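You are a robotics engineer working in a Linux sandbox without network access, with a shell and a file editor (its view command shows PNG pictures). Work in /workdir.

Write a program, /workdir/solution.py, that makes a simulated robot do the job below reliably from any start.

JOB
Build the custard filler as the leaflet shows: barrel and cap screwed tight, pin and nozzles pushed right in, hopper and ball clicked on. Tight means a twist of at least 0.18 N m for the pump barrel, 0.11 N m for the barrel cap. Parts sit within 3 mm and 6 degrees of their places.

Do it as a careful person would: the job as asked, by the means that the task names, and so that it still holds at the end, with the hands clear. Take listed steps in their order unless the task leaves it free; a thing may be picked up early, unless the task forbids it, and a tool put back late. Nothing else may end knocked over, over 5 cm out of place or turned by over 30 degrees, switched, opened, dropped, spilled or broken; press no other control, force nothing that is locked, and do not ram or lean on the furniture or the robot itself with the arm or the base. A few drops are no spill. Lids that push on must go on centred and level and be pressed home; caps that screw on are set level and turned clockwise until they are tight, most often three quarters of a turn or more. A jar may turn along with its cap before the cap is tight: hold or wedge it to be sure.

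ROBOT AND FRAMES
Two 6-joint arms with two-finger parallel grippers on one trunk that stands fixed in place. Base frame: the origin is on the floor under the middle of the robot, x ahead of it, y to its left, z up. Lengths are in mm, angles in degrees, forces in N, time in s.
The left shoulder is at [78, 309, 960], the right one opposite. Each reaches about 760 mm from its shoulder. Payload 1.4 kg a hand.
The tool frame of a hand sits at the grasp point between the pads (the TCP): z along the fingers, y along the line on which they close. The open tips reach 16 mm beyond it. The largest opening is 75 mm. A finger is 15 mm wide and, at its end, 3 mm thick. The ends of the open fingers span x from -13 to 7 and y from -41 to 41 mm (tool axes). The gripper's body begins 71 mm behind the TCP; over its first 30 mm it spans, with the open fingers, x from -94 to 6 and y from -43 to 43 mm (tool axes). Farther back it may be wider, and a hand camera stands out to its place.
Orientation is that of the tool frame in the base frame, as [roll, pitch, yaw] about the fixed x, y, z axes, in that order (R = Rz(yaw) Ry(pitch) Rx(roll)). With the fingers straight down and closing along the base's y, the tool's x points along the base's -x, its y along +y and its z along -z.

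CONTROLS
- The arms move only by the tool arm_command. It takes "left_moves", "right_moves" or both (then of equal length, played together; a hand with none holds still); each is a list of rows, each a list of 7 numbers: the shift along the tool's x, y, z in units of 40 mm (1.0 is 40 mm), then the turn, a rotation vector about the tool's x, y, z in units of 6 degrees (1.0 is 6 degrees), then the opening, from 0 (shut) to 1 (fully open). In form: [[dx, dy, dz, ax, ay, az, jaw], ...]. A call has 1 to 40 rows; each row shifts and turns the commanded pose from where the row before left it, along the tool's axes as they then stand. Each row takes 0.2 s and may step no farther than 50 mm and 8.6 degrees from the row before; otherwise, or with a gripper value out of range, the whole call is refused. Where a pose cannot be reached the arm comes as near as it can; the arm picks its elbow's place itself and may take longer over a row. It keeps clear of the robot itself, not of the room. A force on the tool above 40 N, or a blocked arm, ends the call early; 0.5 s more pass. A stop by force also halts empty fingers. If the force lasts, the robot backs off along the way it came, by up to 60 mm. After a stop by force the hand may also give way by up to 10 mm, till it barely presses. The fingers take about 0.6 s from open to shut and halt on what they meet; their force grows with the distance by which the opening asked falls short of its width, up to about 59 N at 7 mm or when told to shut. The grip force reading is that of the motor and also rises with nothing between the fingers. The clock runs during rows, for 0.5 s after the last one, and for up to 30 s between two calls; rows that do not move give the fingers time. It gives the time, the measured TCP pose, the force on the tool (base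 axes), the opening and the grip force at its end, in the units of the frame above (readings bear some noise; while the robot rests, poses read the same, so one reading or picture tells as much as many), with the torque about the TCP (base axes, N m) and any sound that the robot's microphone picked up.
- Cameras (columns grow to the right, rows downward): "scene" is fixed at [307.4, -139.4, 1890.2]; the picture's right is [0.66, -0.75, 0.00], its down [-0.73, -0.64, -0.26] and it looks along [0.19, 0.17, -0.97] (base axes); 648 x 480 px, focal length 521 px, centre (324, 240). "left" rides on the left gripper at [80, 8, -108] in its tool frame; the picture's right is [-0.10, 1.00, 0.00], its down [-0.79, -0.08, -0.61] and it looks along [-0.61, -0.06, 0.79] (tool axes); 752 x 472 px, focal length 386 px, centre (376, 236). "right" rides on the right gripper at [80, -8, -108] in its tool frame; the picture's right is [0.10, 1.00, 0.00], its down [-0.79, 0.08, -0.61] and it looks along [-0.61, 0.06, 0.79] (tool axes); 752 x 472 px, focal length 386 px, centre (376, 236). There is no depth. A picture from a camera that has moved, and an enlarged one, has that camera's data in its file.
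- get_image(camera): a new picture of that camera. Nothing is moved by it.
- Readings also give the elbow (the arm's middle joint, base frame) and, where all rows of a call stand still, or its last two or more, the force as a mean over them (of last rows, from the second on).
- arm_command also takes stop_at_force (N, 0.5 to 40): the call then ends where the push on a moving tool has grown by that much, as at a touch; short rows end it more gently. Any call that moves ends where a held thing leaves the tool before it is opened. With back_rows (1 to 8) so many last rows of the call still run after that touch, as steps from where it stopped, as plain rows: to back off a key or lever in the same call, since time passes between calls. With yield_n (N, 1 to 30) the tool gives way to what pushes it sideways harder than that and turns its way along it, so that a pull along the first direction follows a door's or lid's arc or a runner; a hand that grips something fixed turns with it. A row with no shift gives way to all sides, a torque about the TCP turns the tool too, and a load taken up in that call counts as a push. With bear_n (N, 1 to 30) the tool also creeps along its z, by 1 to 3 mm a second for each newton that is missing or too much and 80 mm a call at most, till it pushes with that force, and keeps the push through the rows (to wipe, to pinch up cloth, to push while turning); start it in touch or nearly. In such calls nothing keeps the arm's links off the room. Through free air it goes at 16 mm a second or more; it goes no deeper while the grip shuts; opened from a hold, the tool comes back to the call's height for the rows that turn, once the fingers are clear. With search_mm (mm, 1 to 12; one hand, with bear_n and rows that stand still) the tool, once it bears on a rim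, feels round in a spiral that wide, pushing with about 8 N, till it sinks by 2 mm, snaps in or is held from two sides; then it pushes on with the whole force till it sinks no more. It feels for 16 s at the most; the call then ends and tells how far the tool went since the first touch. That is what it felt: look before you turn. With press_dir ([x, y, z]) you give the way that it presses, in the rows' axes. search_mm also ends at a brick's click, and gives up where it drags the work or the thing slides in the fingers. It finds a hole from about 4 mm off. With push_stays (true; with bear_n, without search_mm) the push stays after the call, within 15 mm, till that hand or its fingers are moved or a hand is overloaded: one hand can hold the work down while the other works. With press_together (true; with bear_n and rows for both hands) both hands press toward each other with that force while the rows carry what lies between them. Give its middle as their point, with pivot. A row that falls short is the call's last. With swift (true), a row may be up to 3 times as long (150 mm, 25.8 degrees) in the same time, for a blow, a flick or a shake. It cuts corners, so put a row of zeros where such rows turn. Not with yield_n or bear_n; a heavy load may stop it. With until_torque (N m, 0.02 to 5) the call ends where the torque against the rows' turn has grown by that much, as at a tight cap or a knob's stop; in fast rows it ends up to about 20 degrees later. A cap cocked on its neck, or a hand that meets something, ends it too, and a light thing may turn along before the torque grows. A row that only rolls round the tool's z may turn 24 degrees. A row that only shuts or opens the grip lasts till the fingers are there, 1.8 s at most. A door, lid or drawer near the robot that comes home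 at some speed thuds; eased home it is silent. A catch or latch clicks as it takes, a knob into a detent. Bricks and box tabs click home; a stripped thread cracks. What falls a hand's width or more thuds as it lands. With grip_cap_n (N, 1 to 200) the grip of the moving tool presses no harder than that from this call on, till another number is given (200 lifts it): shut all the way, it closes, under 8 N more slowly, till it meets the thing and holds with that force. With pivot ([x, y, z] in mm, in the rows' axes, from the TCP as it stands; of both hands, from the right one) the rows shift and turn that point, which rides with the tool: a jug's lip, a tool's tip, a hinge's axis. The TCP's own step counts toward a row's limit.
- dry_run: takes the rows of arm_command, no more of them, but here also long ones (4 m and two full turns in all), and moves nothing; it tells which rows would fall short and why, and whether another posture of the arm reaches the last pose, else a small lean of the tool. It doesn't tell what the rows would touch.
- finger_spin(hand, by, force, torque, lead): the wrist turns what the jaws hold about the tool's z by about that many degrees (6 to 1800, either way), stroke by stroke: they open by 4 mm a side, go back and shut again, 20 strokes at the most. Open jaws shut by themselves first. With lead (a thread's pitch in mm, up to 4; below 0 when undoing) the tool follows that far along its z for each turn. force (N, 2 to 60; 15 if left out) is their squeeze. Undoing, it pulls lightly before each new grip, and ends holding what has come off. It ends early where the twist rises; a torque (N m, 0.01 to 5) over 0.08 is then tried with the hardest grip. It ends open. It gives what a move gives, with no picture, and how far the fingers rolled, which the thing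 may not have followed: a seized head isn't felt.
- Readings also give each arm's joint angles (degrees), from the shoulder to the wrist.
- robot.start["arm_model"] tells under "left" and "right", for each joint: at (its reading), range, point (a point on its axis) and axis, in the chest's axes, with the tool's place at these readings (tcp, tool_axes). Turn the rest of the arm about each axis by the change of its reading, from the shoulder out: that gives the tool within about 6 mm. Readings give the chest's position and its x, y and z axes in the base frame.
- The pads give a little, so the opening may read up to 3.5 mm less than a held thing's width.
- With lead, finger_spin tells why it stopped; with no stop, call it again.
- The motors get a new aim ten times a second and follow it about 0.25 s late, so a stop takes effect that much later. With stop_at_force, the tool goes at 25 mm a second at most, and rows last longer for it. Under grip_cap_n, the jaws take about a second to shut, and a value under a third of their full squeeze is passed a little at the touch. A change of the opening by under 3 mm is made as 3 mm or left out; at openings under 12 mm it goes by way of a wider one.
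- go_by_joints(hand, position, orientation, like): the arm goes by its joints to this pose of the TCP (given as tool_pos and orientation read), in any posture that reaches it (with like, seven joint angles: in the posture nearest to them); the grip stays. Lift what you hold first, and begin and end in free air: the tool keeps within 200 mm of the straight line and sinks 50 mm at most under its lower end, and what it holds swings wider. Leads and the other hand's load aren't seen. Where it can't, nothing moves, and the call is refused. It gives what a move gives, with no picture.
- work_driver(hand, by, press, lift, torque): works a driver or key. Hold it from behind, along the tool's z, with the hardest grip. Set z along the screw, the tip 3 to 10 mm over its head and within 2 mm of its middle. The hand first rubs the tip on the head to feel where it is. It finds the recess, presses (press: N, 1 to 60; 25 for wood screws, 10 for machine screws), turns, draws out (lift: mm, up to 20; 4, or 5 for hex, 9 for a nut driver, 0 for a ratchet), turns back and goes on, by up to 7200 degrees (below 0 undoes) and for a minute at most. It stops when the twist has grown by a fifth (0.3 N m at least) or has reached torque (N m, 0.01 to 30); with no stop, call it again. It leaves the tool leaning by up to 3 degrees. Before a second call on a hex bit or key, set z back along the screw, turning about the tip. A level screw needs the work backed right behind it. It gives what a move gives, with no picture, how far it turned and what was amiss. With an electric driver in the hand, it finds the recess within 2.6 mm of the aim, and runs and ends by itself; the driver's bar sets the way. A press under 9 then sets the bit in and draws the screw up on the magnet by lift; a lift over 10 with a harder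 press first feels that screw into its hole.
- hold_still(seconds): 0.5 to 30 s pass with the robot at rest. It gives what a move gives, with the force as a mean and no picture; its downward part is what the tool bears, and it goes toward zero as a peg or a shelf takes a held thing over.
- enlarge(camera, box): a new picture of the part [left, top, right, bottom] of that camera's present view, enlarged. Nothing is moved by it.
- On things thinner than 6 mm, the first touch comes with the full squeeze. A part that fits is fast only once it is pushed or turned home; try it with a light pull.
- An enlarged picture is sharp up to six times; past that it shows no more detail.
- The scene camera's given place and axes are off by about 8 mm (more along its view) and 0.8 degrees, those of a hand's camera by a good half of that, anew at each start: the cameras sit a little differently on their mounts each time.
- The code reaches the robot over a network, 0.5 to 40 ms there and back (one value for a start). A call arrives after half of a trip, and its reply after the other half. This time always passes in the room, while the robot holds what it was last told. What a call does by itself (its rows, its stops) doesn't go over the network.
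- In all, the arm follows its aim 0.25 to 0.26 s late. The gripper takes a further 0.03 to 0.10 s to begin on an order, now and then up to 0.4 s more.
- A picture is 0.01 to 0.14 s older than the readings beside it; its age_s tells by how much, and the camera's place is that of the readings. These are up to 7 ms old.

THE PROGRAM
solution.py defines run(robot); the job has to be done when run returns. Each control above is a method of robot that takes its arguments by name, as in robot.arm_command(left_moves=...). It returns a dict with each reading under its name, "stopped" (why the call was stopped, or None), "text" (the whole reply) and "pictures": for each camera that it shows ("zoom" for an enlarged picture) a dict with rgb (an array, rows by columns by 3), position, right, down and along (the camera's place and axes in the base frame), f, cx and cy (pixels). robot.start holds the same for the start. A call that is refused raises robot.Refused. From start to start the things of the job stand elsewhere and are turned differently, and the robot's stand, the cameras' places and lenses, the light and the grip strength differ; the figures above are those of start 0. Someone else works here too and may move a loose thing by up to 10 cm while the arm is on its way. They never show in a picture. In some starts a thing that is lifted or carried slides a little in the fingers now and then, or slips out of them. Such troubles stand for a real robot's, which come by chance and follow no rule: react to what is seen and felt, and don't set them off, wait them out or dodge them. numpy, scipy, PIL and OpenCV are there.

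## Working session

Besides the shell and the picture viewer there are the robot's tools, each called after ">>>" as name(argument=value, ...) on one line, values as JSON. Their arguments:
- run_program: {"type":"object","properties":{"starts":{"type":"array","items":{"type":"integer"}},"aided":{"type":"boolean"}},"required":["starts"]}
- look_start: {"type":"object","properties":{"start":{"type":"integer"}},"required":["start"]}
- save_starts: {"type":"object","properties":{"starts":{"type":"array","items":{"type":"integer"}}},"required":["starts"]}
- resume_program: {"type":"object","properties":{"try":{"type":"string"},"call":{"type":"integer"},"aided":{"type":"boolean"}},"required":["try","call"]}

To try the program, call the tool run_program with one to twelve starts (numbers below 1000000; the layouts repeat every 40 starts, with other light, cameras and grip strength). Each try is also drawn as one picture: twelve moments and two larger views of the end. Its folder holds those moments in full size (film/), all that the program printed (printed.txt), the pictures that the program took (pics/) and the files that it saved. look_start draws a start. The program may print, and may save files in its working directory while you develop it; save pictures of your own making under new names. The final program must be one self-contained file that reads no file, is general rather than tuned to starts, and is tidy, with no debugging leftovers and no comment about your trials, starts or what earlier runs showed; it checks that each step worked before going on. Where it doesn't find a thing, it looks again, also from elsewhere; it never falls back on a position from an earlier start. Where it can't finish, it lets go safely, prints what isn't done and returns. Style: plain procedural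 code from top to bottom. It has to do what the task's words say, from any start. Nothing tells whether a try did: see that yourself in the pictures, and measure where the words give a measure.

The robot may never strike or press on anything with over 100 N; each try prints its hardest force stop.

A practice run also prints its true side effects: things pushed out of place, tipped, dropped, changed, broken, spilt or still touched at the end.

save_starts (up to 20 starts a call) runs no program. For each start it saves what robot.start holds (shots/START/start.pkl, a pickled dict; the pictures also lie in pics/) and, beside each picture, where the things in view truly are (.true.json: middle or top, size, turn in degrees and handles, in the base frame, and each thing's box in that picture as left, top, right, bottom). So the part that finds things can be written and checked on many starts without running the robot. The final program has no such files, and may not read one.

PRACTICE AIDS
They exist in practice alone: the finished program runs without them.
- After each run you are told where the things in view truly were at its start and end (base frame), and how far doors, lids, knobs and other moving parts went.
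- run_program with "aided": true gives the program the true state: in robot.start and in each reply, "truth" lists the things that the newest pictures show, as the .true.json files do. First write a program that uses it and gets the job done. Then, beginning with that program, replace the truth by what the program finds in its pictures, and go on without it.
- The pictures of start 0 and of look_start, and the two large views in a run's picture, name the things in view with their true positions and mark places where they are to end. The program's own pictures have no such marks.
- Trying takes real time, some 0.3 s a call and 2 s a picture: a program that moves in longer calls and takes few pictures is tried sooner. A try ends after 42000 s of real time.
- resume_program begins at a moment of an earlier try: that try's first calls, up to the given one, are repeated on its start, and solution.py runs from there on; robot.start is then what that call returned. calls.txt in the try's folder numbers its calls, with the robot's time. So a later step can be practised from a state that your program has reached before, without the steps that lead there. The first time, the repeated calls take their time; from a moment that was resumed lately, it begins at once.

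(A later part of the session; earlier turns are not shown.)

```bash
cd /workdir/dev/src; cat d_arm.py f_planning.py
```

```text
# ---------------------------------------------------------------- the robot and the room

SIDE, OTHER = {'left': 1, 'right': -1}, {'left': 'right', 'right': 'left'}
LOWEST, HIGHEST = np.array([[-148, -88, 20, -88, 2, -118], [173, 118, 175, 88, 178, 118]])
FOREARM, CROOK = np.hypot(245, 60), np.degrees(np.arctan2(60, 245))
STIFFNESS = np.radians([80, 80, 80, 10, 10, 10])  # N m for each degree that a joint is short of its aim
FRICTION_LAG = np.array([0.27, 0.8, 0.8, 0.6, 0.4, 0.45])
STRAIN = 172  # an aim much farther than this from the tool counts as a blocked arm
BACKLASH = np.array([0.17, 0, 0, 0, 0.12, 0])
HOME = np.array([-20, -8, 100, 80, 90, 0.0])
STAND = [box(-70, 170, -400, 400, 845, 895), lathe([(0, 895), (30, 895), (30, 1900), (0, 1900)], shift([-20, 0, 0]))]

KNUCKLE = [(7.9, 0, -13), (7.9, 6.4, -13), (-29.5, 0, -12), (-29.5, 3, -13)]
HEEL = [(8.7, 0, -56), (8.7, 24, -56), (-39, 0, -27), (-39, 24, -56)]
FINGER = [KNUCKLE + [(7.2, 0, 15.5), (7.2, 2.2, 14.2), (-4.7, 0, 16.5), (-4, 2.2, 15.5)],
          KNUCKLE + HEEL + [(8.7, 18, -42.6)], HEEL + [(-94, 0, -43), (-94, 0, -56), (-94, 24, -56)]]
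FINGERS = {side: [hull(np.array(piece) * [1, side, 1]) for piece in FINGER] for side in (1, -1)}
PALM = box(-95, 9, -62, 62, -101, -55)
FINGER_POINTS = np.unique(np.vstack([outline(FINGERS[1][:1], Z, 8)[0], outline(FINGERS[1][1:], Z, 22)[0],
                                     *FINGER]).round(), axis=0)
HAND_BALLS = np.array([(x, y, -83, 14) for x in range(-82, 0, 19) for y in (-31, -10, 10, 31)]
                      + [(-44, 0, -120, 44), (-44, 0, -166, 44), (85, 0, -114, 26), (55, 0, -128, 16), (25, 0, -138, 16)])
FINGER_EDGES = [[(7.22, 2.11, 14.13), (7.88, 6.34, -12.82), (8.67, 17.89, -42.58)],
                [(-4.7, -0.11, 16.44), (-16.85, -0.15, 2.89), (-28.4, 0.45, -11.04), (-38.96, 0.57, -26.72)],
                [(7.22, 2.11, 14.13), (6.76, 0, 15.3), (-4.7, -0.11, 16.44)]]

# What the program knows. world: the poses of the body and the board, of the loose parts, and (in the body's frame)
# of the fitted ones. arms: each arm's aim, readings and calibration, and what it holds.
controls = None
world = {}
arms = {}


def links(hand, joints):
    """The frames that the six joints carry, and last the tool's; the joints' axes are in joint_axes."""
    joints = np.asarray(joints, float) - [0, 0, 90, 0, 90, 0]
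    origins = [(60, 300 * SIDE[hand], 960), (20, 0, 0), (0, 0, 264), (245, 0, 60), (74, 0, 0), (0, 0, 0)]
    frames = [np.eye(4)]
    for k, (origin, axis) in enumerate(zip(origins, joint_axes(hand))):
        frames.append(frames[-1] @ shift(origin) @ turn(axis, joints[..., k]))
    return frames[1:] + [frames[-1] @ shift([166.3, 0, -44]) @ turn(Y, 90)]


def joint_axes(hand):
    return [-SIDE[hand] * Z, Y, Y, Y, SIDE[hand] * Z, -SIDE[hand] * X]


def joints_for(hand, tool):
    """The joint angles for a pose of the tool; out of reach, the elbow comes out straight."""
    side = SIDE[hand]
    x, y, z, position = np.moveaxis(tool[..., :3, :], -1, 0)
    wrist = position - 166.3 * z - 44 * x - [60, 300 * side, 960]
    heading = np.arctan2(wrist[..., 1], wrist[..., 0])
    ahead = np.stack([np.cos(heading), np.sin(heading), 0 * heading], -1)
    pitch = np.arctan2((z * ahead).sum(-1), z[..., 2]) % (2 * np.pi)
    yaw = np.arcsin(np.cross(ahead, z)[..., 2].clip(-1, 1))
    out, up = length(wrist[..., :2]) - 20 - 74 * np.sin(pitch), wrist[..., 2] - 74 * np.cos(pitch)
    elbow = np.arccos(((out ** 2 + up ** 2 - 264 ** 2 - FOREARM ** 2) / (2 * 264 * FOREARM)).clip(-1, 1))
    shoulder = np.arctan2(out, up) - np.arctan2(FOREARM * np.sin(elbow), 264 + FOREARM * np.cos(elbow))
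    top = np.sin(pitch)[..., None] * Z - np.cos(pitch)[..., None] * ahead
    roll = np.arctan2((top * y).sum(-1), -(top * x).sum(-1))
    angles = [-side * heading, shoulder, elbow, pitch - shoulder - elbow, side * yaw, -side * roll]
    return np.degrees(np.stack(angles, -1)) + [0, 0, CROOK, -CROOK, 90, 0]


def room_in_joints(joints):
    """How far the joints are from their limits."""
    return np.minimum(joints - LOWEST, HIGHEST - joints).min(-1)


def tool_of(hand):
    return links(hand, arms[hand]['joints'] + arms[hand]['offsets'])[-1]


def hand_shape(gap):
    return [PALM] + [solid for side in (1, -1) for solid in placed(FINGERS[side], shift([0, side * gap / 2, 0]))]


def arm_balls(frames):
    """The middles and radii of balls that cover the forearm, the wrist and the hand without its fingers."""
    balls = [(2, (245 * k / 6, 0, 60 * k / 6, 42)) for k in range(7)] + [(3, (35, 0, 50, 40)), (3, (74, 0, 62, 40))]
    balls += [(6, ball) for ball in HAND_BALLS]
    middles = np.stack([frames[k][..., :3, :] @ [*ball[:3], 1] for k, ball in balls], -2)
    return middles, np.array([ball[3] for _, ball in balls])


def arm_shape(hand):
    """The shape of a forearm and its hand as they stand."""
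    frames = links(hand, arms[hand]['joints'] + arms[hand]['offsets'])
    balls = [placed([sphere(radius, radius)], shift(middle - radius * Z))[0] for middle, radius in zip(*arm_balls(frames))]
    return balls + placed(hand_shape(arms[hand]['gap']), frames[6])


def things(without=()):
    """The shape of the body and of all parts that stand about or are fitted."""
    poses = {**world['loose'], **{name: world['body'] @ seat for name, seat in world['fitted'].items()}}
    shape = [] if 'body' in without else placed(BODY, world['body'])
    return shape + [solid for name, at in poses.items() if name not in without
                    for solid in placed(kind(name)['shape'], at)]


def clearance(hand, joints, gap, shape, load=np.zeros((0, 3)), tips=True):
    """For each posture: how far the arm, and a load (points in the tool's frame), keep from a shape and the room."""
    frames = links(hand, joints)
    fingers = FINGER_POINTS[tips | (FINGER_POINTS[:, 2] < 0)] + [0, gap / 2, 0]
    local, (middles, radii) = np.vstack([fingers, fingers * [1, -1, 1], load]), arm_balls(frames)
    points = np.hstack([middles, local @ frames[6][:, :3, :3].transpose(0, 2, 1) + frames[6][:, None, :3, 3]])
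    other_arm = arms[OTHER[hand]]['stays'] or [box(-100, 300, *np.sort(-SIDE[hand] * np.array([220, 460])), 915, 1350)]
    on_board = carried(inverse(world['board']), points)
    leaflet = np.maximum(180 + 0.3 * on_board[..., 2] - on_board[..., 1], on_board[..., 2] - 300)
    gaps = np.minimum.reduce([distance(shape + world['unseen'] + STAND, points, 80), on_board[..., 2], leaflet,
                              distance(other_arm, points, 100) - 20])
    return (gaps - np.r_[radii, np.zeros(len(local))]).min(1)


# ---------------------------------------------------------------- moving
# The joints are springs with friction. Each move therefore aims a little past its goal, by the lag that the joint
# last showed in that direction, and a push is made by aiming as far past the contact as the force takes.

def note(reply):
    """Takes in the readings of a reply."""
    world['snaps'] += 'snap' in str(reply.get('heard'))
    for hand, arm in arms.items():
        rotation = Rotation.from_euler('xyz', reply[hand + '_orientation'], degrees=True).as_matrix()
        angles = np.delete(reply[hand + '_joint angles'], 2)
        # The pose reading is finer than the angle readings, except where the elbow is almost straight.
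        errors = untwist(inverse(links(hand, angles + np.eye(7, 6))[-1]) @ pose(rotation, reply[hand + '_tool_pos']))
        errors *= [0.4, 0.4, 0.4, 1, 1, 1]
        slopes = errors[6] - errors[:6]
        arm['read'] = angles + np.linalg.solve(slopes @ slopes.T + np.eye(6), slopes @ errors[6])
        arm['joints'] = np.clip(arm.get('joints', arm['read']), arm['read'] - BACKLASH, arm['read'] + BACKLASH)
        arm['gap'] = reply[hand + '_finger_gap']
        arm['force'] = np.array(reply.get(hand + '_mean force') or reply[hand + '_force'])
        arm['torque'] = np.array(reply[hand + '_ft_torque'])
    return reply


def set_aim(hand, joints):
    """Goes to a posture close by with the absolute command, after which the arm's aim is known exactly."""
    tool = links(hand, joints)[-1]
    angles = Rotation.from_matrix(tool[:3, :3]).as_euler('xyz', degrees=True)
    note(controls.go_by_joints(hand=hand, position=tool[:3, 3].tolist(), orientation=angles.tolist()))
    arms[hand].update(aim=np.array(joints), aim_known=True, rested=False)


def play(hand, aims, **options):
    """Runs through the aims (joint angles), a row for each. Gives the last reply."""
    arm, path = arms[hand], [arms[hand]['aim']]
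    arm['rested'] = False
    for aim in np.clip(aims, LOWEST - 5 * np.eye(6)[2], HIGHEST):
        step = untwist(inverse(links(hand, path[-1])[-1]) @ links(hand, aim)[-1])
        path.extend(np.linspace(path[-1], aim, int(max(length(step[:3]) / 44, length(step[3:]) / 7.8)) + 2)[1:])
    tools = links(hand, path)[-1]
    rows = np.c_[untwist(inverse(tools[:-1]) @ tools[1:]) / [40, 40, 40, 6, 6, 6], [arm['jaw'] / 75] * (len(path) - 1)]
    for first in range(0, len(rows), 40):
        reply = note(controls.arm_command(**{hand + '_moves': rows[first:first + 40].tolist()}, **options))
        if reply['stopped']:
            for either in arms.values():  # a stop drops the aims of both arms
                either.update(aim=either['read'], aim_known=False)
            return reply
    arm['aim'] = path[-1]
    return reply


def open_jaw(hand, opening):
    arms[hand].update(jaw=min(opening, 75), held=None)
    play(hand, [arms[hand]['aim']])


def shut_jaw(hand, force):
    arms[hand]['jaw'] = 0
    play(hand, [arms[hand]['aim']] * 3, grip_cap_n=force)


def resting(hand):
    """The aim that leaves each joint where it is, in the middle of what its friction holds."""
    return arms[hand]['read'] + (arms[hand]['lag'][0] - arms[hand]['lag'][1]) / 2


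def follow(hand, path, **options):
    """Moves along true postures, leading each joint by its lag."""
    arm = arms[hand]
    path = np.vstack([arm['joints'], path - arm['offsets']])
    steps, moving = np.diff(path, axis=0), np.abs(path - path[0]).max(0) > 0.12
    ways = np.where(np.abs(steps) > 0.01, np.sign(steps), np.sign(path[-1] - path[0]))
    aims = path[1:] + ways * (np.where(ways > 0, *arm['lag']) + BACKLASH)
    reply = play(hand, np.where(moving, [*aims, aims[-1]], resting(hand)), **options)
    return reply, ways[-1] * (np.abs(path[-1] - path[0]) > 0.6)


def glide(hand, goal, speed=60, learn=False, **options):
    """Moves the tool in a straight line. In free air it can learn the joints' lag on the way."""
    arm, start = arms[hand], tool_of(hand)
    step = untwist(inverse(start) @ goal)
    count = int(max(length(step[:3]), 4 * length(step[3:])) / (0.2 * speed)) + 1
    tools = np.array([start @ twist(step * k / count) for k in range(1, count + 1)])
    reply, ways = follow(hand, joints_for(hand, tools), **options)
    log('    glide', (joints_for(hand, goal) - joints_for(hand, start)).round(1), 'err', (joints_for(hand, goal) - arm['joints'] - arm['offsets']).round(2), 'aim-read', (arm['aim'] - arm['read']).round(2), 'L' * learn)  #dev
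    if learn and not reply['stopped']:
        lag = np.clip((arm['aim'] - arm['read']) * ways, -1, 2.5)
        arm['lag'] += 0.5 * np.array([ways > 0, ways < 0]) * (lag - arm['lag'])
    return reply


def settle(hand, goal, way=-Z):
    """Comes to rest at a pose after a short run-up in every joint, ready to go on along way."""
    joints = joints_for(hand, goal)
    run_up = joints - joints_for(hand, shift(-12 * way) @ goal)
    run_up = np.where(run_up < -0.02, -1, 1) * np.maximum(np.abs(run_up), [0.45, 0.8, 0.8, 0.8, 0.8, 0.8])
    follow(hand, np.linspace(arms[hand]['joints'] + arms[hand]['offsets'], joints - run_up, 3)[1:])
    glide(hand, goal, 35, learn=True)


def levers(hand, point):
    """How far a point of the hand moves for a degree of each joint, and about which axes it turns."""
    frames = links(hand, arms[hand]['joints'] + arms[hand]['offsets'])
    axes = np.array([frame[:3, :3] @ axis for frame, axis in zip(frames, joint_axes(hand))])
    return np.radians(np.cross(axes, point - np.array(frames[:6])[:, :3, 3])), axes


def trim(hand, point, target):
    """Sets the wrist so that the shoulder alone will bring a point of the tool down onto a target.

    Joints at rest stay stuck, which makes this finer than a move of the whole arm.
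    """
    arm, extra = arms[hand], np.zeros(6)
    for count in range(7):
        here = carried(tool_of(hand), point)
        moves, needed = levers(hand, here)[0], np.zeros(6)
        needed[[1, 3, 4]] = np.linalg.solve(moves[[1, 3, 4]].T, target - here)
        misses = length(moves[:, :2]) * np.abs(needed) * [0, 0, 0, 1, 1, 0]
        log('    trim', (needed * length(moves[:, :2]))[3:5].round(2), (here - target)[2].round(1))  #dev
        if misses.max() < 0.5 + 0.1 * count:
            return
        if count == 0:
            ways = np.where(needed < 0, -1, 1)
            lags = np.where(ways > 0, *arm['lag']) + BACKLASH
        extra += 0.5 * needed * (count > 0) * (misses > 0.45)
        goal = arm['joints'] + needed + extra
        aims = [goal - ways * (lags + 0.8)] * 2 + [goal + ways * lags] * 2
        play(hand, np.where(misses > 0.45, aims, resting(hand)))


def push(hand, tool, point, forces, **options):
    """Aims at a pose of the tool, and past it by what it takes to push at a point with each force in turn."""
    arm, joints = arms[hand], joints_for(hand, tool)
    ways = np.clip(20 * (joints_for(hand, shift(forces[0] / length(forces[0])) @ tool) - joints), -1, 1)
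    bends = np.asarray(forces) @ np.degrees(levers(hand, point)[0]).T / 1000 / STIFFNESS
    return play(hand, joints - arm['offsets'] + ways * np.where(ways > 0, *arm['lag']) + bends, **options)


def backward(tool):
    """The level direction from the fingers toward the camera's side."""
    direction = (tool[:3, 0] - tool[:3, 2]) * [1, 1, 0]
    return direction / length(direction)


def load_of(hand):
    arm = arms[hand]
    return carried(arm['grip'], kind(arm['held'])['skin']) if arm['held'] else np.zeros((0, 3))


def route(hand, goal):
    """Postures that lead to a goal posture clear of everything, going up and over where need be."""
    arm, shape, load = arms[hand], things(), load_of(hand)
    nodes = [arm['joints'] + arm['offsets'], goal]
    ends = links(hand, nodes)[-1]
    end_room = clearance(hand, nodes, arm['gap'], shape, load)
    cruise = world['board'][2, 3] + 125 + length(load).max(initial=20).clip(None, 70)  # over the tallest loose part
    for tool, posture in zip(ends, list(nodes)):
        inward = ([60, 300 * SIDE[hand], 0] - tool[:3, 3]) * [1, 1, 0]
        for up in (0, 40, 90, 150, 220):
            for aside in (0 * Z, 0.12 * inward, 0.3 * inward, -0.3 * inward, 60 * backward(tool))[up == 0:]:
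                nodes.append(np.clip(joints_for(hand, shift(up * Z + aside) @ tool), LOWEST + 3, HIGHEST - 3))
        nodes.append(np.r_[posture[0], HOME[1:]])
    tools, checked = links(hand, nodes)[-1], {}

    def span(a, b):
        return length(tools[a, :3, 3] - tools[b, :3, 3]) + 2 * np.abs(nodes[a] - nodes[b]).max()

    def free(a, b, widening):
        """Whether the way is high enough, and clear by a margin that widens with the distance from both ends."""
        if (a, b) not in checked:
            joints = np.linspace(nodes[a], nodes[b], int(span(a, b) / 18) + 2)
            points = links(hand, joints)[-1][:, :3, 3]
            offsets = points[:, None] - ends[:, :3, 3]
            floor = np.minimum(cruise, (ends[:, 2, 3] - 15 + 0.6 * length(offsets[..., :2])).min(1))
            gaps = clearance(hand, joints, arm['gap'], shape, load) if all(points[:, 2] >= floor) else -np.inf
            checked[a, b] = gaps, length(offsets)
        gaps, from_ends = checked[a, b]
        return np.all(gaps >= np.minimum(26, (end_room - 2 + widening * from_ends).min(1)))

    for widening in (0.15, 0.06, 0):
        queue, reached = [(0, 0, [0])], set()
        while queue:
            _, so_far, way = heapq.heappop(queue)
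            if way[-1] in reached or (way[1:] and not free(*sorted(way[-2:]), widening)):
                continue
            if way[-1] == 1:
                return [nodes[k] for k in way]
            reached.add(way[-1])
            for k in set(range(len(nodes))) - reached:
                cost = so_far + span(way[-1], k) + 30
                heapq.heappush(queue, (cost + 1.5 * span(k, 1), cost, way + [k]))
    raise Trouble('there is no free way for the %s arm' % hand)


def travel(hand, goal):
    """Goes to a pose of the tool, or to a posture, by a free way. The other arm goes home first, unless it has to stay."""
    arm, other = arms[hand], arms[OTHER[hand]]
    if not other['home'] and not other['stays']:
        travel(OTHER[hand], HOME)
    if not arm['aim_known']:
        set_aim(hand, arm['read'])
    posture = goal if goal is HOME else joints_for(hand, goal)
    if room_in_joints(posture) < -2:
        raise Trouble('the %s arm cannot reach where it has to go' % hand)
    stops, path = route(hand, posture), []
    for a, b in zip(stops, stops[1:]):
        step = untwist(inverse(links(hand, a)[-1]) @ links(hand, b)[-1])
        count = int(max(length(step[:3]) / 30, length(step[3:]) / 5.5, np.abs(b - a).max() / 7)) + 2
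        share = np.arange(1, count + 1) / count
        path.extend(a + np.outer(share - np.sin(2 * np.pi * share) / 10, b - a))
    arm['home'] = False
    reply, _ = follow(hand, np.array(path))
    if reply['stopped']:
        raise Trouble('the %s arm %s' % (hand, reply['stopped']))
    arm['home'] = goal is HOME


# ---------------------------------------------------------------- choosing grasps

FINGERTIP, FINGER_CORNER = np.array([1, 0, 15.0]), np.array([7, 0, 15.5])

# The leaflet's order, and each part's seat in the body's frame.
SEATS = {'ring 1': (INLET, 0, 61.5), 'ring 2': (PUMP, 0, 61.5), 'cone 1': (INLET, 0, 70), 'cone 2': (PUMP, 0, 70),
         'barrel': (PUMP, 0, 69.5), 'spring': (PUMP, 0, 82), 'piston': (PUMP, 0, 112), 'cap': (PUMP, 0, 135),
         'collar': (PUMP, 0, 153), 'handle': (0, 0, 194), 'pin': (0, -15.7, 194), 'ball': (118.2, 0, 202),
         'tray': (60, -92, 12), 'nozzle 1': (35, -56, 43.6), 'nozzle 2': (85, -56, 43.6),
         'hopper': (INLET, 0, 69.5), 'lid': (INLET, 0, 171)}

# pinches: where the lowest corner of the fingers may take the part. headings: which way they may point in its frame.
# steepest: how far they may tilt. width: across the pinch. squeeze: the grip's force.
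# entry: how far from its seat the part comes to the mouth. lean: how it leans there. bite: how far past the mouth
# it counts as inside. play: how far off its line it may then seem. drop: how far from its seat it is let go.
# mate: the part that it goes into or onto. fit: whether it is loose, pushed in or pressed till it snaps. tight: the twist that it is screwed to.
HANDLING = {
    'ring': dict(pinches=[(x, 0, 6.5) for x in (-21, 21)], width=6, squeeze=12, entry=20.5, lean=8, bite=2.5, drop=15),
    'cone': dict(pinches=[(0, 0, 14)], width=12, squeeze=20, entry=12, drop=1),
    'barrel': dict(pinches=[(0, 0, 50)], width=44, squeeze=20, entry=12.5, drop=6, tight=0.18),
    'spring': dict(pinches=[(0, 0, 17)], width=32, squeeze=10, entry=63, play=5, drop=49, mate='barrel'),
    'piston': dict(pinches=[(0, 0, 52)], width=12, squeeze=25, entry=33, play=5, drop=2, mate='barrel'),
    'cap': dict(pinches=[(0, 0, 3)], width=55.5, squeeze=25, entry=36, play=13, drop=6, mate='piston', tight=0.11),
    'collar': dict(pinches=[(0, 0, 3)], width=26, squeeze=25, entry=32, play=13, drop=3, mate='piston'),
    'handle': dict(pinches=[(118.3, 0, 9.5)], headings=(70, 90, 110, 250, 270, 290), width=8, squeeze=60, entry=20,
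                   lean=10, play=12, drop=0),
    'pin': dict(pinches=[(0, 0.5, -4.5)], steepest=34, width=17.5, squeeze=60, entry=42, drop=14, fit='push'),
    'ball': dict(pinches=[(0, 0, 4)], width=32, squeeze=60, entry=16, play=6, drop=0.5, mate='handle', fit='snap'),
    'tray': dict(pinches=[(x, 0, 5) for x in (-48.7, 48.7)], headings=(90, 270), width=2.4, squeeze=30, entry=5,
                 play=5, drop=1),
    'nozzle': dict(pinches=[(0, -9, -7)], width=19.8, squeeze=60, entry=23, lean=8, bite=1.8, drop=0, fit='push'),
    'hopper': dict(pinches=[(x, 0, 86) for x in (-50.7, 50.7)], steepest=34, width=3.4, squeeze=40, entry=12.5, drop=1.5),
    # The hopper only clicks on under a push along its middle, which it gets through the lid's knob.
    'lid': dict(pinches=[(0, 0, 15)], width=23, squeeze=30, entry=8, play=5, drop=1, mate='hopper', fit='snap'),
}


def grasp_at(pinch, heading, tilt, upright):
    """The tool's pose for a pinch. The more the fingers are tilted, the deeper they take an upright part."""
    tool = pointing(heading, tilt) @ shift(-FINGERTIP - upright * np.clip((tilt - 10) / 5, 0, 6) * X)
    return shift(pinch - Z * carried(tool, FINGER[0])[:, 2].min()) @ tool


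for key, part in KIT.items():
    part.update(headings=(90,), steepest=54, lean=0, bite=4, play=3.5, mate=None, fit='loose', tight=0)
    part.update(HANDLING[key], way=Y if part['axis'] is Y else -Z)
    ways = list(itertools.product(part['pinches'], part['headings'], range(-2, part['steepest'] + 1, 4)))
    part['grasps'] = np.array([grasp_at(*way, part['axis'] is not Y) for way in ways])
    part['slant'] = np.array([abs(tilt - 20) / 150 for _, _, tilt in ways])
    if part['axis'] is Y:
        part.update(turns=turn(Y, np.arange(-60, 61, 5)), roll=np.abs(np.arange(-60, 61, 5)) / 150)
    else:
        part.update(turns=turn(Z, np.arange(0, 360, 6 if part['axis'] is Z else 180 if key == 'tray' else 360)), roll=0)


def ease(hand, tools, gap, shape):
    """How well the arm can pass through each row of tool poses: above 0 if it can, and about 1 if with ease."""
    joints = joints_for(hand, tools)
    room = np.minimum((room_in_joints(joints) - 2) / 18, (joints[..., 2] - 22) / 45).min(-1)  # a bent elbow is steadier
    free, possible = np.full(room.shape, -1.0), room > 0
    if possible.any():
        gaps = clearance(hand, joints[possible].reshape(-1, 6), gap, shape, tips=False)
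        free[possible] = (gaps.reshape(possible.sum(), -1).min(1) - 2) / 12
    return np.minimum(room, free).clip(None, 1) + 0.03 * (room + free).clip(None, 5) * (np.minimum(room, free) > 0)


def reach(name, at, seated=False):
    """For each hand and grasp: the ease of holding a part at a pose, and that pose with the part turned for it."""
    part = kind(name)
    steps = np.outer([part['drop'], part['entry'] + 10], -at[:3, :3] @ part['way']) if seated else np.outer([0, 35], Z)
    poses, shape = at @ part['turns'], things([name])
    tools = shift(steps) @ (poses @ part['grasps'][:, None])[:, :, None]
    eases = np.array([ease(hand, tools, min(75, part['width'] + (8 if seated else 18)), shape) for hand in SIDE])
    eases = np.where(eases > 0, eases * (1 - part['roll'] * (1 if seated else 2)), -1)
    return eases.max(-1), poses[eases.argmax(-1)]


def best_grasp(name, source, target):
    """Of two reaches: the least ease, the hand, the tool's pose in the part's frame, and the part's two poses."""
    least = np.minimum(source[0], target[0])
    worth = np.where(least > 0, least + 0.2 * (source[0] + target[0]) - kind(name)['slant'], -9)
    k = np.unravel_index(worth.argmax(), worth.shape)
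    log('  grasp', name, list(SIDE)[k[0]], 'tilt', round(np.degrees(np.arccos(-kind(name)['grasps'][k[1]][2, 2]))), source[0][k].round(2), target[0][k].round(2)) if least[k] > 0 and VERBOSE else 0  #dev
    return least[k], list(SIDE)[k[0]], kind(name)['grasps'][k[1]], source[1][k], target[1][k]


def free_places(name):
    """Poses on the board where a part could be set down."""
    part, taken = kind(name), placed(things([name]) + world['cradles'], inverse(world['board']))
    places = np.mgrid[-440:460:20, -160:130:20, 0:1].reshape(3, -1).T - part['low'] * Z
    skins = places[:, None] + part['skin']
    room = np.minimum(distance(taken, skins) - 15, -distance([BOARD], skins * [1, 1, 0] - 50 * Z)).min(1)
    return [world['board'] @ shift(places[k]) @ turn(Z, yaw) for k in peaks(places, room, 60, 20)
            for yaw in ((0,) if part['axis'] is Z else (-20, 0, 20))]


def plan(name, goal):
    """Chooses how to take a part to its seat or, where no one grasp does that well, to a free place on the way.

    Gives the hand, the grasp, the part's poses at both ends, and whether that end is the seat.
    """
    source, target = reach(name, world['loose'][name]), reach(name, goal, True)
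    least, *direct = best_grasp(name, source, target)
    best = 3 * least, *direct, True
    for place in free_places(name) if least < 0.25 else ():
        between = reach(name, place)
        first, *choice = best_grasp(name, source, between)
        second = best_grasp(name, between, target)[0]
        worth = min(first, second) + 0.2 * second - length(place[:3, 3] - world['loose'][name][:3, 3]) / 2000
        best = max(best, (worth if min(first, second) > 0 else -1, *choice, False), key=lambda result: result[0])
    if best[0] <= 0:
        raise Trouble('the %s is out of reach' % name)
    return best[1:]


def plan_strokes(name):
    """Chooses the hand and the grasp that can turn a fitted part farthest. Gives the tool's poses in the part's frame."""
    part, shape, best = kind(name), things([name]), (0, None, [])
    holds = part['turns'][::-1] @ part['grasps'][:, None]
    for hand in SIDE:
        tools = (world['body'] @ shift(SEATS[name]) @ holds)[:, :, None]
        for row, eases in zip(holds, ease(hand, tools, part['width'] + 10, shape)):
            first = eases.argmin()
            for good, run in itertools.groupby(np.roll(np.arange(len(row)), -first), lambda k: eases[k] > 0.3):
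                run = list(run)
                best = max(best, (good * eases[run].clip(0, 0.7).sum(), hand, row[run]), key=lambda result: result[0])
    if len(best[2]) < 4:
        raise Trouble('there is no room to turn the %s' % name)
    return best[1:]


def plan_touch(hand, spots, costs):
    """Chooses one of some spots in the body's frame, and the tool's pose there in which the shut fingers touch it."""
    ways = list(itertools.product(range(len(spots)), range(-60, 241, 20), (0, 15, 30, 42)))
    tools = np.array([shift(spots[k]) @ pointing(*way) @ shift(-FINGER_CORNER) for k, *way in ways])
    eases = ease(hand, shift(np.outer([0, 30], Z)) @ world['body'] @ tools[:, None], 0, things())
    if eases.max() <= 0:
        raise Trouble('there is no room for the %s hand on the body' % hand)
    return tools[np.argmax(np.where(eases > 0, eases - [costs[k] + tilt / 300 for k, _, tilt in ways], -9))]


VERBOSE = True; log = print  #dev
```

```bash
cd /workdir/dev/src; cat e_looking.py h_job.py
```

```text
# ---------------------------------------------------------------- looking

BODY_MIDDLE = np.array([0, -20, 60.0])
BODY_INSIDE = filling(BODY, -99, 0, 100)
BOARD = box(-455, 475, -185, 140, -100, 0)
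LOOSE_PARTS = box(-500, 520, -200, 150, 0, 115)


def camera_pose(picture):
    return pose(np.array([picture['right'], picture['down'], picture['along']]).T, picture['position'])


def snap(camera, points=None):
    """A picture from a camera, or an enlarged one that takes in the given points."""
    if camera in arms and not arms[camera].get('rested'):
        note(controls.hold_still(seconds=0.5))
        arms[camera]['rested'] = True
    if points is None:
        picture = controls.get_image(camera=camera)['pictures'][camera]
    else:
        whole = {**world['cameras'][camera], 'pose': eye_of(camera)}
        size = np.array([whole['cx'], whole['cy']])
        pixels = project(whole, points)
        half = size * np.clip((np.ptp(pixels, axis=0) / 2 / size).max(), 0.3, 0.95)
        middle = np.clip((pixels.min(0) + pixels.max(0)) / 2, half, 2 * size - half)
        window = [int(round(edge)) for edge in (*(middle - half), *(middle + half))]
        picture = controls.enlarge(camera=camera, box=window)['pictures']['zoom']
    picture = dict(picture, pose=eye_of(camera), hand=[])
    if camera in arms:
        picture['hand'] = placed(hand_shape(arms[camera]['gap']), tool_of(camera))
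    return picture


def eye_of(camera):
    return tool_of(camera) @ arms[camera]['mount'] if camera in arms else camera_pose(world['cameras'][camera])


def corners(middle, radius):
    return middle + radius * np.vstack([np.eye(3), -np.eye(3)])


def viewpoint(hand, target, away, tilt, swing=0, roll=0):
    """A free pose from which the hand's camera sees a point past the fingers, from that far away or farther."""
    outward = target[:2] - [60, 300 * SIDE[hand]]
    facing = pointing(np.degrees(np.arctan2(outward[1], outward[0])) + swing, tilt) @ turn(Z, roll)
    for more in (0, 40, 80, -40, 130, -80, 190, 260, -120):
        tool = shift(target) @ facing @ shift(-arms[hand]['mount'][:3, 3] - (away + more) * np.array([-0.45, 0, 0.89]))
        joints = joints_for(hand, tool)
        if room_in_joints(joints) > 8 and clearance(hand, [joints], 75, things())[0] > 35:
            return tool
    return None


def find_body():
    """Seeks the body all over the scene camera's picture, by its edges."""
    picture = snap('scene')
    places = np.array([[x, y, 750.0] for x in range(150, 800, 9) for y in range(-650, 650, 9)])
    places = places[in_view(picture, places, [])]
    tiles, candidates = np.unique(places[:, :2] // 330, axis=0, return_inverse=True)[1], []
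    for tile in (places[tiles == k] for k in range(tiles.max() + 1)):
        for yaw in range(0, 360, 8):
            at = shift(tile.mean(0)) @ turn(Z, yaw)
            points, _, normals = visible_edges(picture, placed(BODY[:6], at), [], 9)
            if len(points) > 40:
                pixels = project(picture, tile[:, None] + (points - at[:3, 3]))
                scores = edge_score(picture, pixels, normals, 2) / len(points)
                candidates.append((scores.max(), shift(tile[scores.argmax()]) @ turn(Z, yaw)))
    fits = [fit([picture], BODY, at, at, [6, 6, 12, 0.5, 0.5, 3])
            for _, at in sorted(candidates, key=lambda candidate: -candidate[0])[:10]]
    at = max(fits, key=lambda result: result[1])[0]
    close = snap('scene', corners(carried(at, BODY_MIDDLE), 170))
    at, quality = fit([close], BODY, at, at, [4, 4, 12, 0.6, 0.6, 1.5])
    return shift(at[:3, 3]) @ turn(Z, np.degrees(np.arctan2(at[1, 0], at[0, 0]))), quality


def calibrate_camera(hand, pictures):
    """Finds where the camera sits on the hand, from the open fingers in its pictures."""
    arm = arms[hand]
    lines = [(np.array(edge[k:k + 2]) + [0, arm['gap'] / 2, 0]) * [1, side, 1]
             for side in (1, -1) for edge in FINGER_EDGES for k in range(len(edge) - 1)]
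    shape = [dict(frame=np.eye(4), lines=lines, middle=np.zeros(3), radius=0, opaque=False)]
    pictures = [dict(picture, pose=arm['mount'], hand=[]) for picture in pictures]
    error, quality = fit(pictures, shape, np.eye(4), arm['mount'], [4, 4, 4, 0.4, 0.4, 0.4])
    if quality > 0.35:
        arm['mount'] = inverse(error) @ arm['mount']


def calibrate_joints(views, first_guess):
    """Finds the offsets of the joint readings and the body's pose that explain the hand cameras' views of it."""
    def misfit(numbers):
        body, errors = first_guess @ shift(numbers[12:15]) @ turn(Z, numbers[15]), []
        for hand, joints, seen in views:
            eye = links(hand, joints + numbers[:12].reshape(2, 6)[list(SIDE).index(hand)])[-1] @ arms[hand]['mount']
            errors.extend(untwist(inverse(body @ shift(BODY_MIDDLE)) @ eye @ seen @ shift(BODY_MIDDLE)) * [1, 1, 1, 5, 5, 5])
        return np.r_[errors, numbers / ([1.5] * 12 + [15, 15, 15, 1.5])]

    numbers = least_squares(misfit, np.zeros(16), loss='soft_l1', f_scale=2).x
    arms['left']['offsets'], arms['right']['offsets'] = numbers[:6], numbers[6:12]
    world['body'] = world['board'] = first_guess @ shift(numbers[12:15]) @ turn(Z, numbers[15])


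def nearer_hand(point):
    return min(SIDE, key=lambda hand: length(point[:2] - [60, 300 * SIDE[hand]]))


def calibrate(hand, views, first_guess):
    """Looks at the body and the board from several sides, to correct the hand's camera and joint readings."""
    pictures, known = [], 0
    for x, *view in ((0, 400, 15), (0, 270, 45, 0, -20), (0, 290, 35, 30), (0, 290, 35, -30, 15), (-220, 380, 10),
                     (-370, 340, 20, 15), (-340, 340, 20, -20), (220, 380, 10), (370, 340, 20, -15), (340, 340, 20, 20)):
        target = carried(world['body'], BODY_MIDDLE if x == 0 else [x, 10, 20])
        tool = viewpoint(hand, target, *view) if x == 0 or nearer_hand(target) == hand else None
        if tool is None:
            continue
        travel(hand, tool)
        settle(hand, tool)
        pictures.append(dict(snap(hand), joints=arms[hand]['joints']))
        if in_view(pictures[-1], carried(world['body'], BODY_INSIDE), []).mean() < 0.4:
            continue
        seen, middle = world['body'], world['body'] @ shift(BODY_MIDDLE)
        for spread in ([6, 6, 6, 1, 1, 1] if known else [16, 16, 16, 2.5, 2.5, 2.5], [3, 3, 3, 0.7, 0.7, 0.7]):
            seen, quality = fit(pictures[-1:], BODY, seen, middle, spread)
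        if quality > 0.45:
            known += 1
            views.append((hand, arms[hand]['joints'], inverse(pictures[-1]['pose']) @ seen))
            calibrate_joints(views, first_guess)
    if known < 2:
        raise Trouble('the %s camera does not find the body' % hand)
    calibrate_camera(hand, pictures)
    calibrate_joints(views, first_guess)
    return pictures


def likeness(picture, part):
    """A copy of the picture whose colours tell how much each pixel has the colour of a part."""
    wood = carried(world['board'], np.mgrid[-440:450:12, -170:120:12, 0:1].reshape(3, -1).T)
    wood = wood[in_view(picture, wood, things() + STAND)]
    if len(wood) < 10:
        return None
    colour = np.median(colours(picture, wood), 0) + part['colour']
    tolerance = 0.3 * np.abs(part['colour']) + [0.07, 0.05, 0.45]
    return dict(picture, colours=np.exp(-0.5 * (((picture['colours'] - colour) / tolerance) ** 2).sum(2)))


def search(pictures, name, around=None, step=12):
    """Seeks a part by its colour and then its edges: on the board, or anywhere within 130 mm of a point.

    step is the angle between the turns that are tried. Gives the pose and how well it fits, or None and 0.
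    """
    part, others = kind(name), things([name]) + STAND
    round_part = part['axis'] is Z
    facings = pose(world['board'][:3, :3], np.zeros(3)) @ turn(Z, np.arange(0, 360, 360 if round_part else step))
    middle = part['middle'] * (Z if round_part else 1)
    places = np.mgrid[-560:580:4, -290:200:4, 1:2].reshape(3, -1).T - Z
    inland = -distance([BOARD], places - 50 * Z)
    places = carried(world['board'], places + np.outer(part['rest'] + middle[2] - 12 * (inland < 0), Z))
    places = places[inland > 15 if around is None else length(places - around) < 130]
    places = places[distance(others, places) > 8]
    views = [(picture, like) for picture in pictures for like in [likeness(picture, part)] if like]

    def contrast(like, facing, at):
        return sum(sign * colours(like, at[..., None, :] + carried(facing, part[key] - middle)).mean(-1)
                   for sign, key in ((1, 'inside'), (-1, 'around')))

    scores, counts = np.zeros((len(facings), len(places))), np.full(len(places), 0.3)
    for picture, like in views:
        seen = in_view(picture, places, others)
        counts += seen
        seen &= colours(dict(like, colours=cv2.dilate(like['colours'], np.ones((25, 25)))), places) > 0.4
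        scores[:, seen] += [contrast(like, facing, places[seen]) for facing in facings]
    best = None, 0
    for k in peaks(places, scores.max(0) / counts, 20, 6):
        for facing in facings[list({scores[:, k].argmax(), scores[:, k].argmax() - len(facings) // 2})]:
            at, worths = shift(places[k]) @ facing @ shift(-middle), []
            shares = [in_view(picture, carried(at, part['skin']), others).mean() for picture, _ in views]
            order = np.argsort([length(picture['pose'][:3, 3] - places[k]) for picture, _ in views])
            for picture, like in [views[i] for i in order if shares[i] > max(0.6, max(shares) - 0.15)][:3]:
                wide = 3 if worths else 4 + 0.15 * length(part['skin'] - middle).max()
                spread = [wide, wide, 1.5, 0, 0, 0 if round_part else wide / 2]
                at, quality = fit([picture], part['shape'], at, at @ shift(middle), spread, others)
                worths.append(quality + 0.5 * contrast(like, pose(at[:3, :3], np.zeros(3)), carried(at, middle)))
            if distance(others, carried(at, part['skin'])).min() > -1:
                best = max(best, (at, (sum(worths) + 0.1) / (len(worths) + 0.25)), key=lambda result: result[1])
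    return best


def survey(names, pictures=()):
    """Seeks parts all over the board, from more and more places, and gives those that it has not found."""
    pictures, missing = list(pictures), list(names)
    for name in names:
        world['loose'].pop(name, None)
    world['unseen'] = placed([LOOSE_PARTS], world['board'])
    for spots, view in (((), ()), ((-380, -170, 170, 380), (380, 12, 0)), ((400, 200, 0, -200, -400), (300, 25, 25)),
                        ((-400, -200, 0, 200, 400), (300, 25, -25))):
        for x in spots:
            target = carried(world['board'], [x, -10, 10])
            tool = viewpoint(nearer_hand(target), target, *view)
            if tool is not None:
                travel(nearer_hand(target), tool)
                pictures.append(snap(nearer_hand(target)))
        for name in list(missing) if pictures else ():
            at, worth = search(pictures, name, step=12 if spots else 90)
            if worth > 0.55:
                world['loose'][name] = at
                missing.remove(name)
        if not missing:
            break
    world['unseen'] = []
    return missing


def get_ready():
    """Finds the body, calibrates both arms on it, and finds the parts."""
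    world.update(cameras=controls.start['pictures'], loose={}, fitted={}, unseen=[], cradles=[], snaps=0, clicked=set())
    for hand in SIDE:
        arms[hand] = dict(offsets=np.zeros(6), lag=np.array([FRICTION_LAG] * 2), jaw=75, held=None, home=True, stays=[])
    note(controls.start)
    for hand, arm in arms.items():
        arm['mount'] = inverse(tool_of(hand)) @ camera_pose(world['cameras'][hand])
    for swing in (0, -50, 45):
        for hand in SIDE:
            set_aim(hand, HOME + [swing, 0, 0, 0, 0, 0])
        at, quality = find_body()
        if quality > 0.42:
            break
    else:
        raise Trouble('the filler body is not to be seen')
    for hand in SIDE if swing else ():
        set_aim(hand, HOME)
    world.update(body=at, board=at, body_in_scene=at, body_lost=False, unseen=placed([LOOSE_PARTS], at))
    views = []
    pictures = {hand: calibrate(hand, views, at) for hand in SIDE}
    for hand, arm in arms.items():
        for picture in pictures[hand]:
            tool = links(hand, picture['joints'] + arm['offsets'])[-1]
            picture.update(pose=tool @ arm['mount'], hand=placed(hand_shape(75), tool))
    pairs = ('ring', 'cone', 'nozzle')
    survey([name + number for name in KIT for number in ((' 1', ' 2') if name in pairs else ('',))],
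           pictures['left'] + pictures['right'])
    world['cradles'] = things(['body'] + [name for name in world['loose'] if not kind(name)['rest']])


# ---------------------------------------------------------------- the job

def ease_off():
    """Takes all strain off, and frees the hands that hold no part. Gives a hand that has lost its part, or None."""
    loser = None
    for hand in sorted(SIDE, key=lambda hand: not arms[hand]['held']):
        arm, name = arms[hand], arms[hand]['held']
        if arm['home']:
            continue
        relax(hand)
        set_aim(hand, resting(hand))
        if name in world['fitted']:
            let_go(hand, way_of(name))
        elif name and not holding(hand):
            loser, world['loose'][name] = hand, held_pose(hand)
            let_go(hand)
        elif not name or not entered(hand, name):
            glide(hand, shift(30 * Z) @ tool_of(hand))
    for hand in SIDE:
        if arms[OTHER[hand]]['stays']:
            travel(hand, HOME)
            arms[OTHER[hand]]['stays'] = []
    return loser


def find_body_again():
    """Seeks the body with the scene camera, in case it has been moved."""
    for hand in SIDE:
        travel(hand, HOME)
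    at, quality = find_body()
    moved = at @ inverse(world['body_in_scene']) @ world['board']
    if quality > 0.42 and length(moved[:2, 3] - world['body'][:2, 3]) > 10:
        world['body'] = shift((moved[:3, 3] - world['board'][:3, 3]) * [1, 1, 0] + world['board'][:3, 3]) @ pose(moved[:3, :3], 0 * Z)
    world['body_lost'] = False


def recover(name, tries):
    """Gets ready for another try at a part. After two tries with one grasp, the part is set down to be taken anew."""
    loser = ease_off()
    hand = next((hand for hand in SIDE if arms[hand]['held']), None)
    stuck = hand and kind(name)['fit'] == 'push' and entered(hand, name)
    if hand and not stuck:
        pressed = name == 'lid' and name not in world['clicked'] and entered(hand, name)
        if entered(hand, name):
            glide(hand, shift((kind(name)['entry'] + 15 - short_of(hand, name)) * Z) @ tool_of(hand), 40)
        if pressed or tries % 2 == 0:
            put_aside(hand)
        if pressed:  # a hopper that has gone down without its click has to be lifted before it can click
            world['loose']['hopper'] = world['body'] @ world['fitted'].pop('hopper')
            world['done'].remove('hopper')
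    if world['body_lost'] and not stuck:
        find_body_again()
    if loser:
        if length(world['loose'][name][:2, 3] - carried(world['body'], SEATS[name])[:2]) < 25:
            world['fitted'][name] = inverse(world['body']) @ world['loose'].pop(name)
            check_seat(loser, name)
        else:
            find_again(loser, name, [])


def build():
    """Fits the parts in the leaflet's order, with a few more tries for each where something goes wrong."""
    tries, name, troubled = dict.fromkeys(SEATS, 0), None, False
    while len(world['done']) < len(SEATS):
        try:
            if troubled:
                recover(name, tries[name])
            name, troubled = next(name for name in SEATS if name not in world['done']), False
            if name not in world['fitted']:
                put_in(name)
            if kind(name)['tight']:
                save('set ' + name)  #dev
                screw(name)
            world['done'].append(name)
            truth(name); save(name)  #dev
        except (Trouble, controls.Refused) as trouble:
            log('TROUBLE', trouble); save('trouble')  #dev
            tries[name], troubled = tries[name] + 1, True
            if tries[name] == 6:
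                raise Trouble(trouble)


def stand_back():
    """Sets down what the hands hold and takes them home."""
    ease_off()
    for hand, arm in arms.items():
        if arm['held'] and entered(hand, arm['held']):
            let_go(hand, way_of(arm['held']))
        elif arm['held']:
            put_aside(hand)
    for hand, arm in arms.items():
        if not arm['home']:
            travel(hand, HOME)


def run(robot):
    global controls
    controls = robot
    world.clear()
    world['done'] = []
    try:
        try:
            get_ready()
            build()
        finally:
            stand_back()
    except (Trouble, robot.Refused) as trouble:
        print('Stopped: %s.' % trouble)
    missing = [name for name in SEATS if name not in world['done']]
    print('Not done: %s.' % ', '.join(missing) if missing else 'The custard filler is built.')
```

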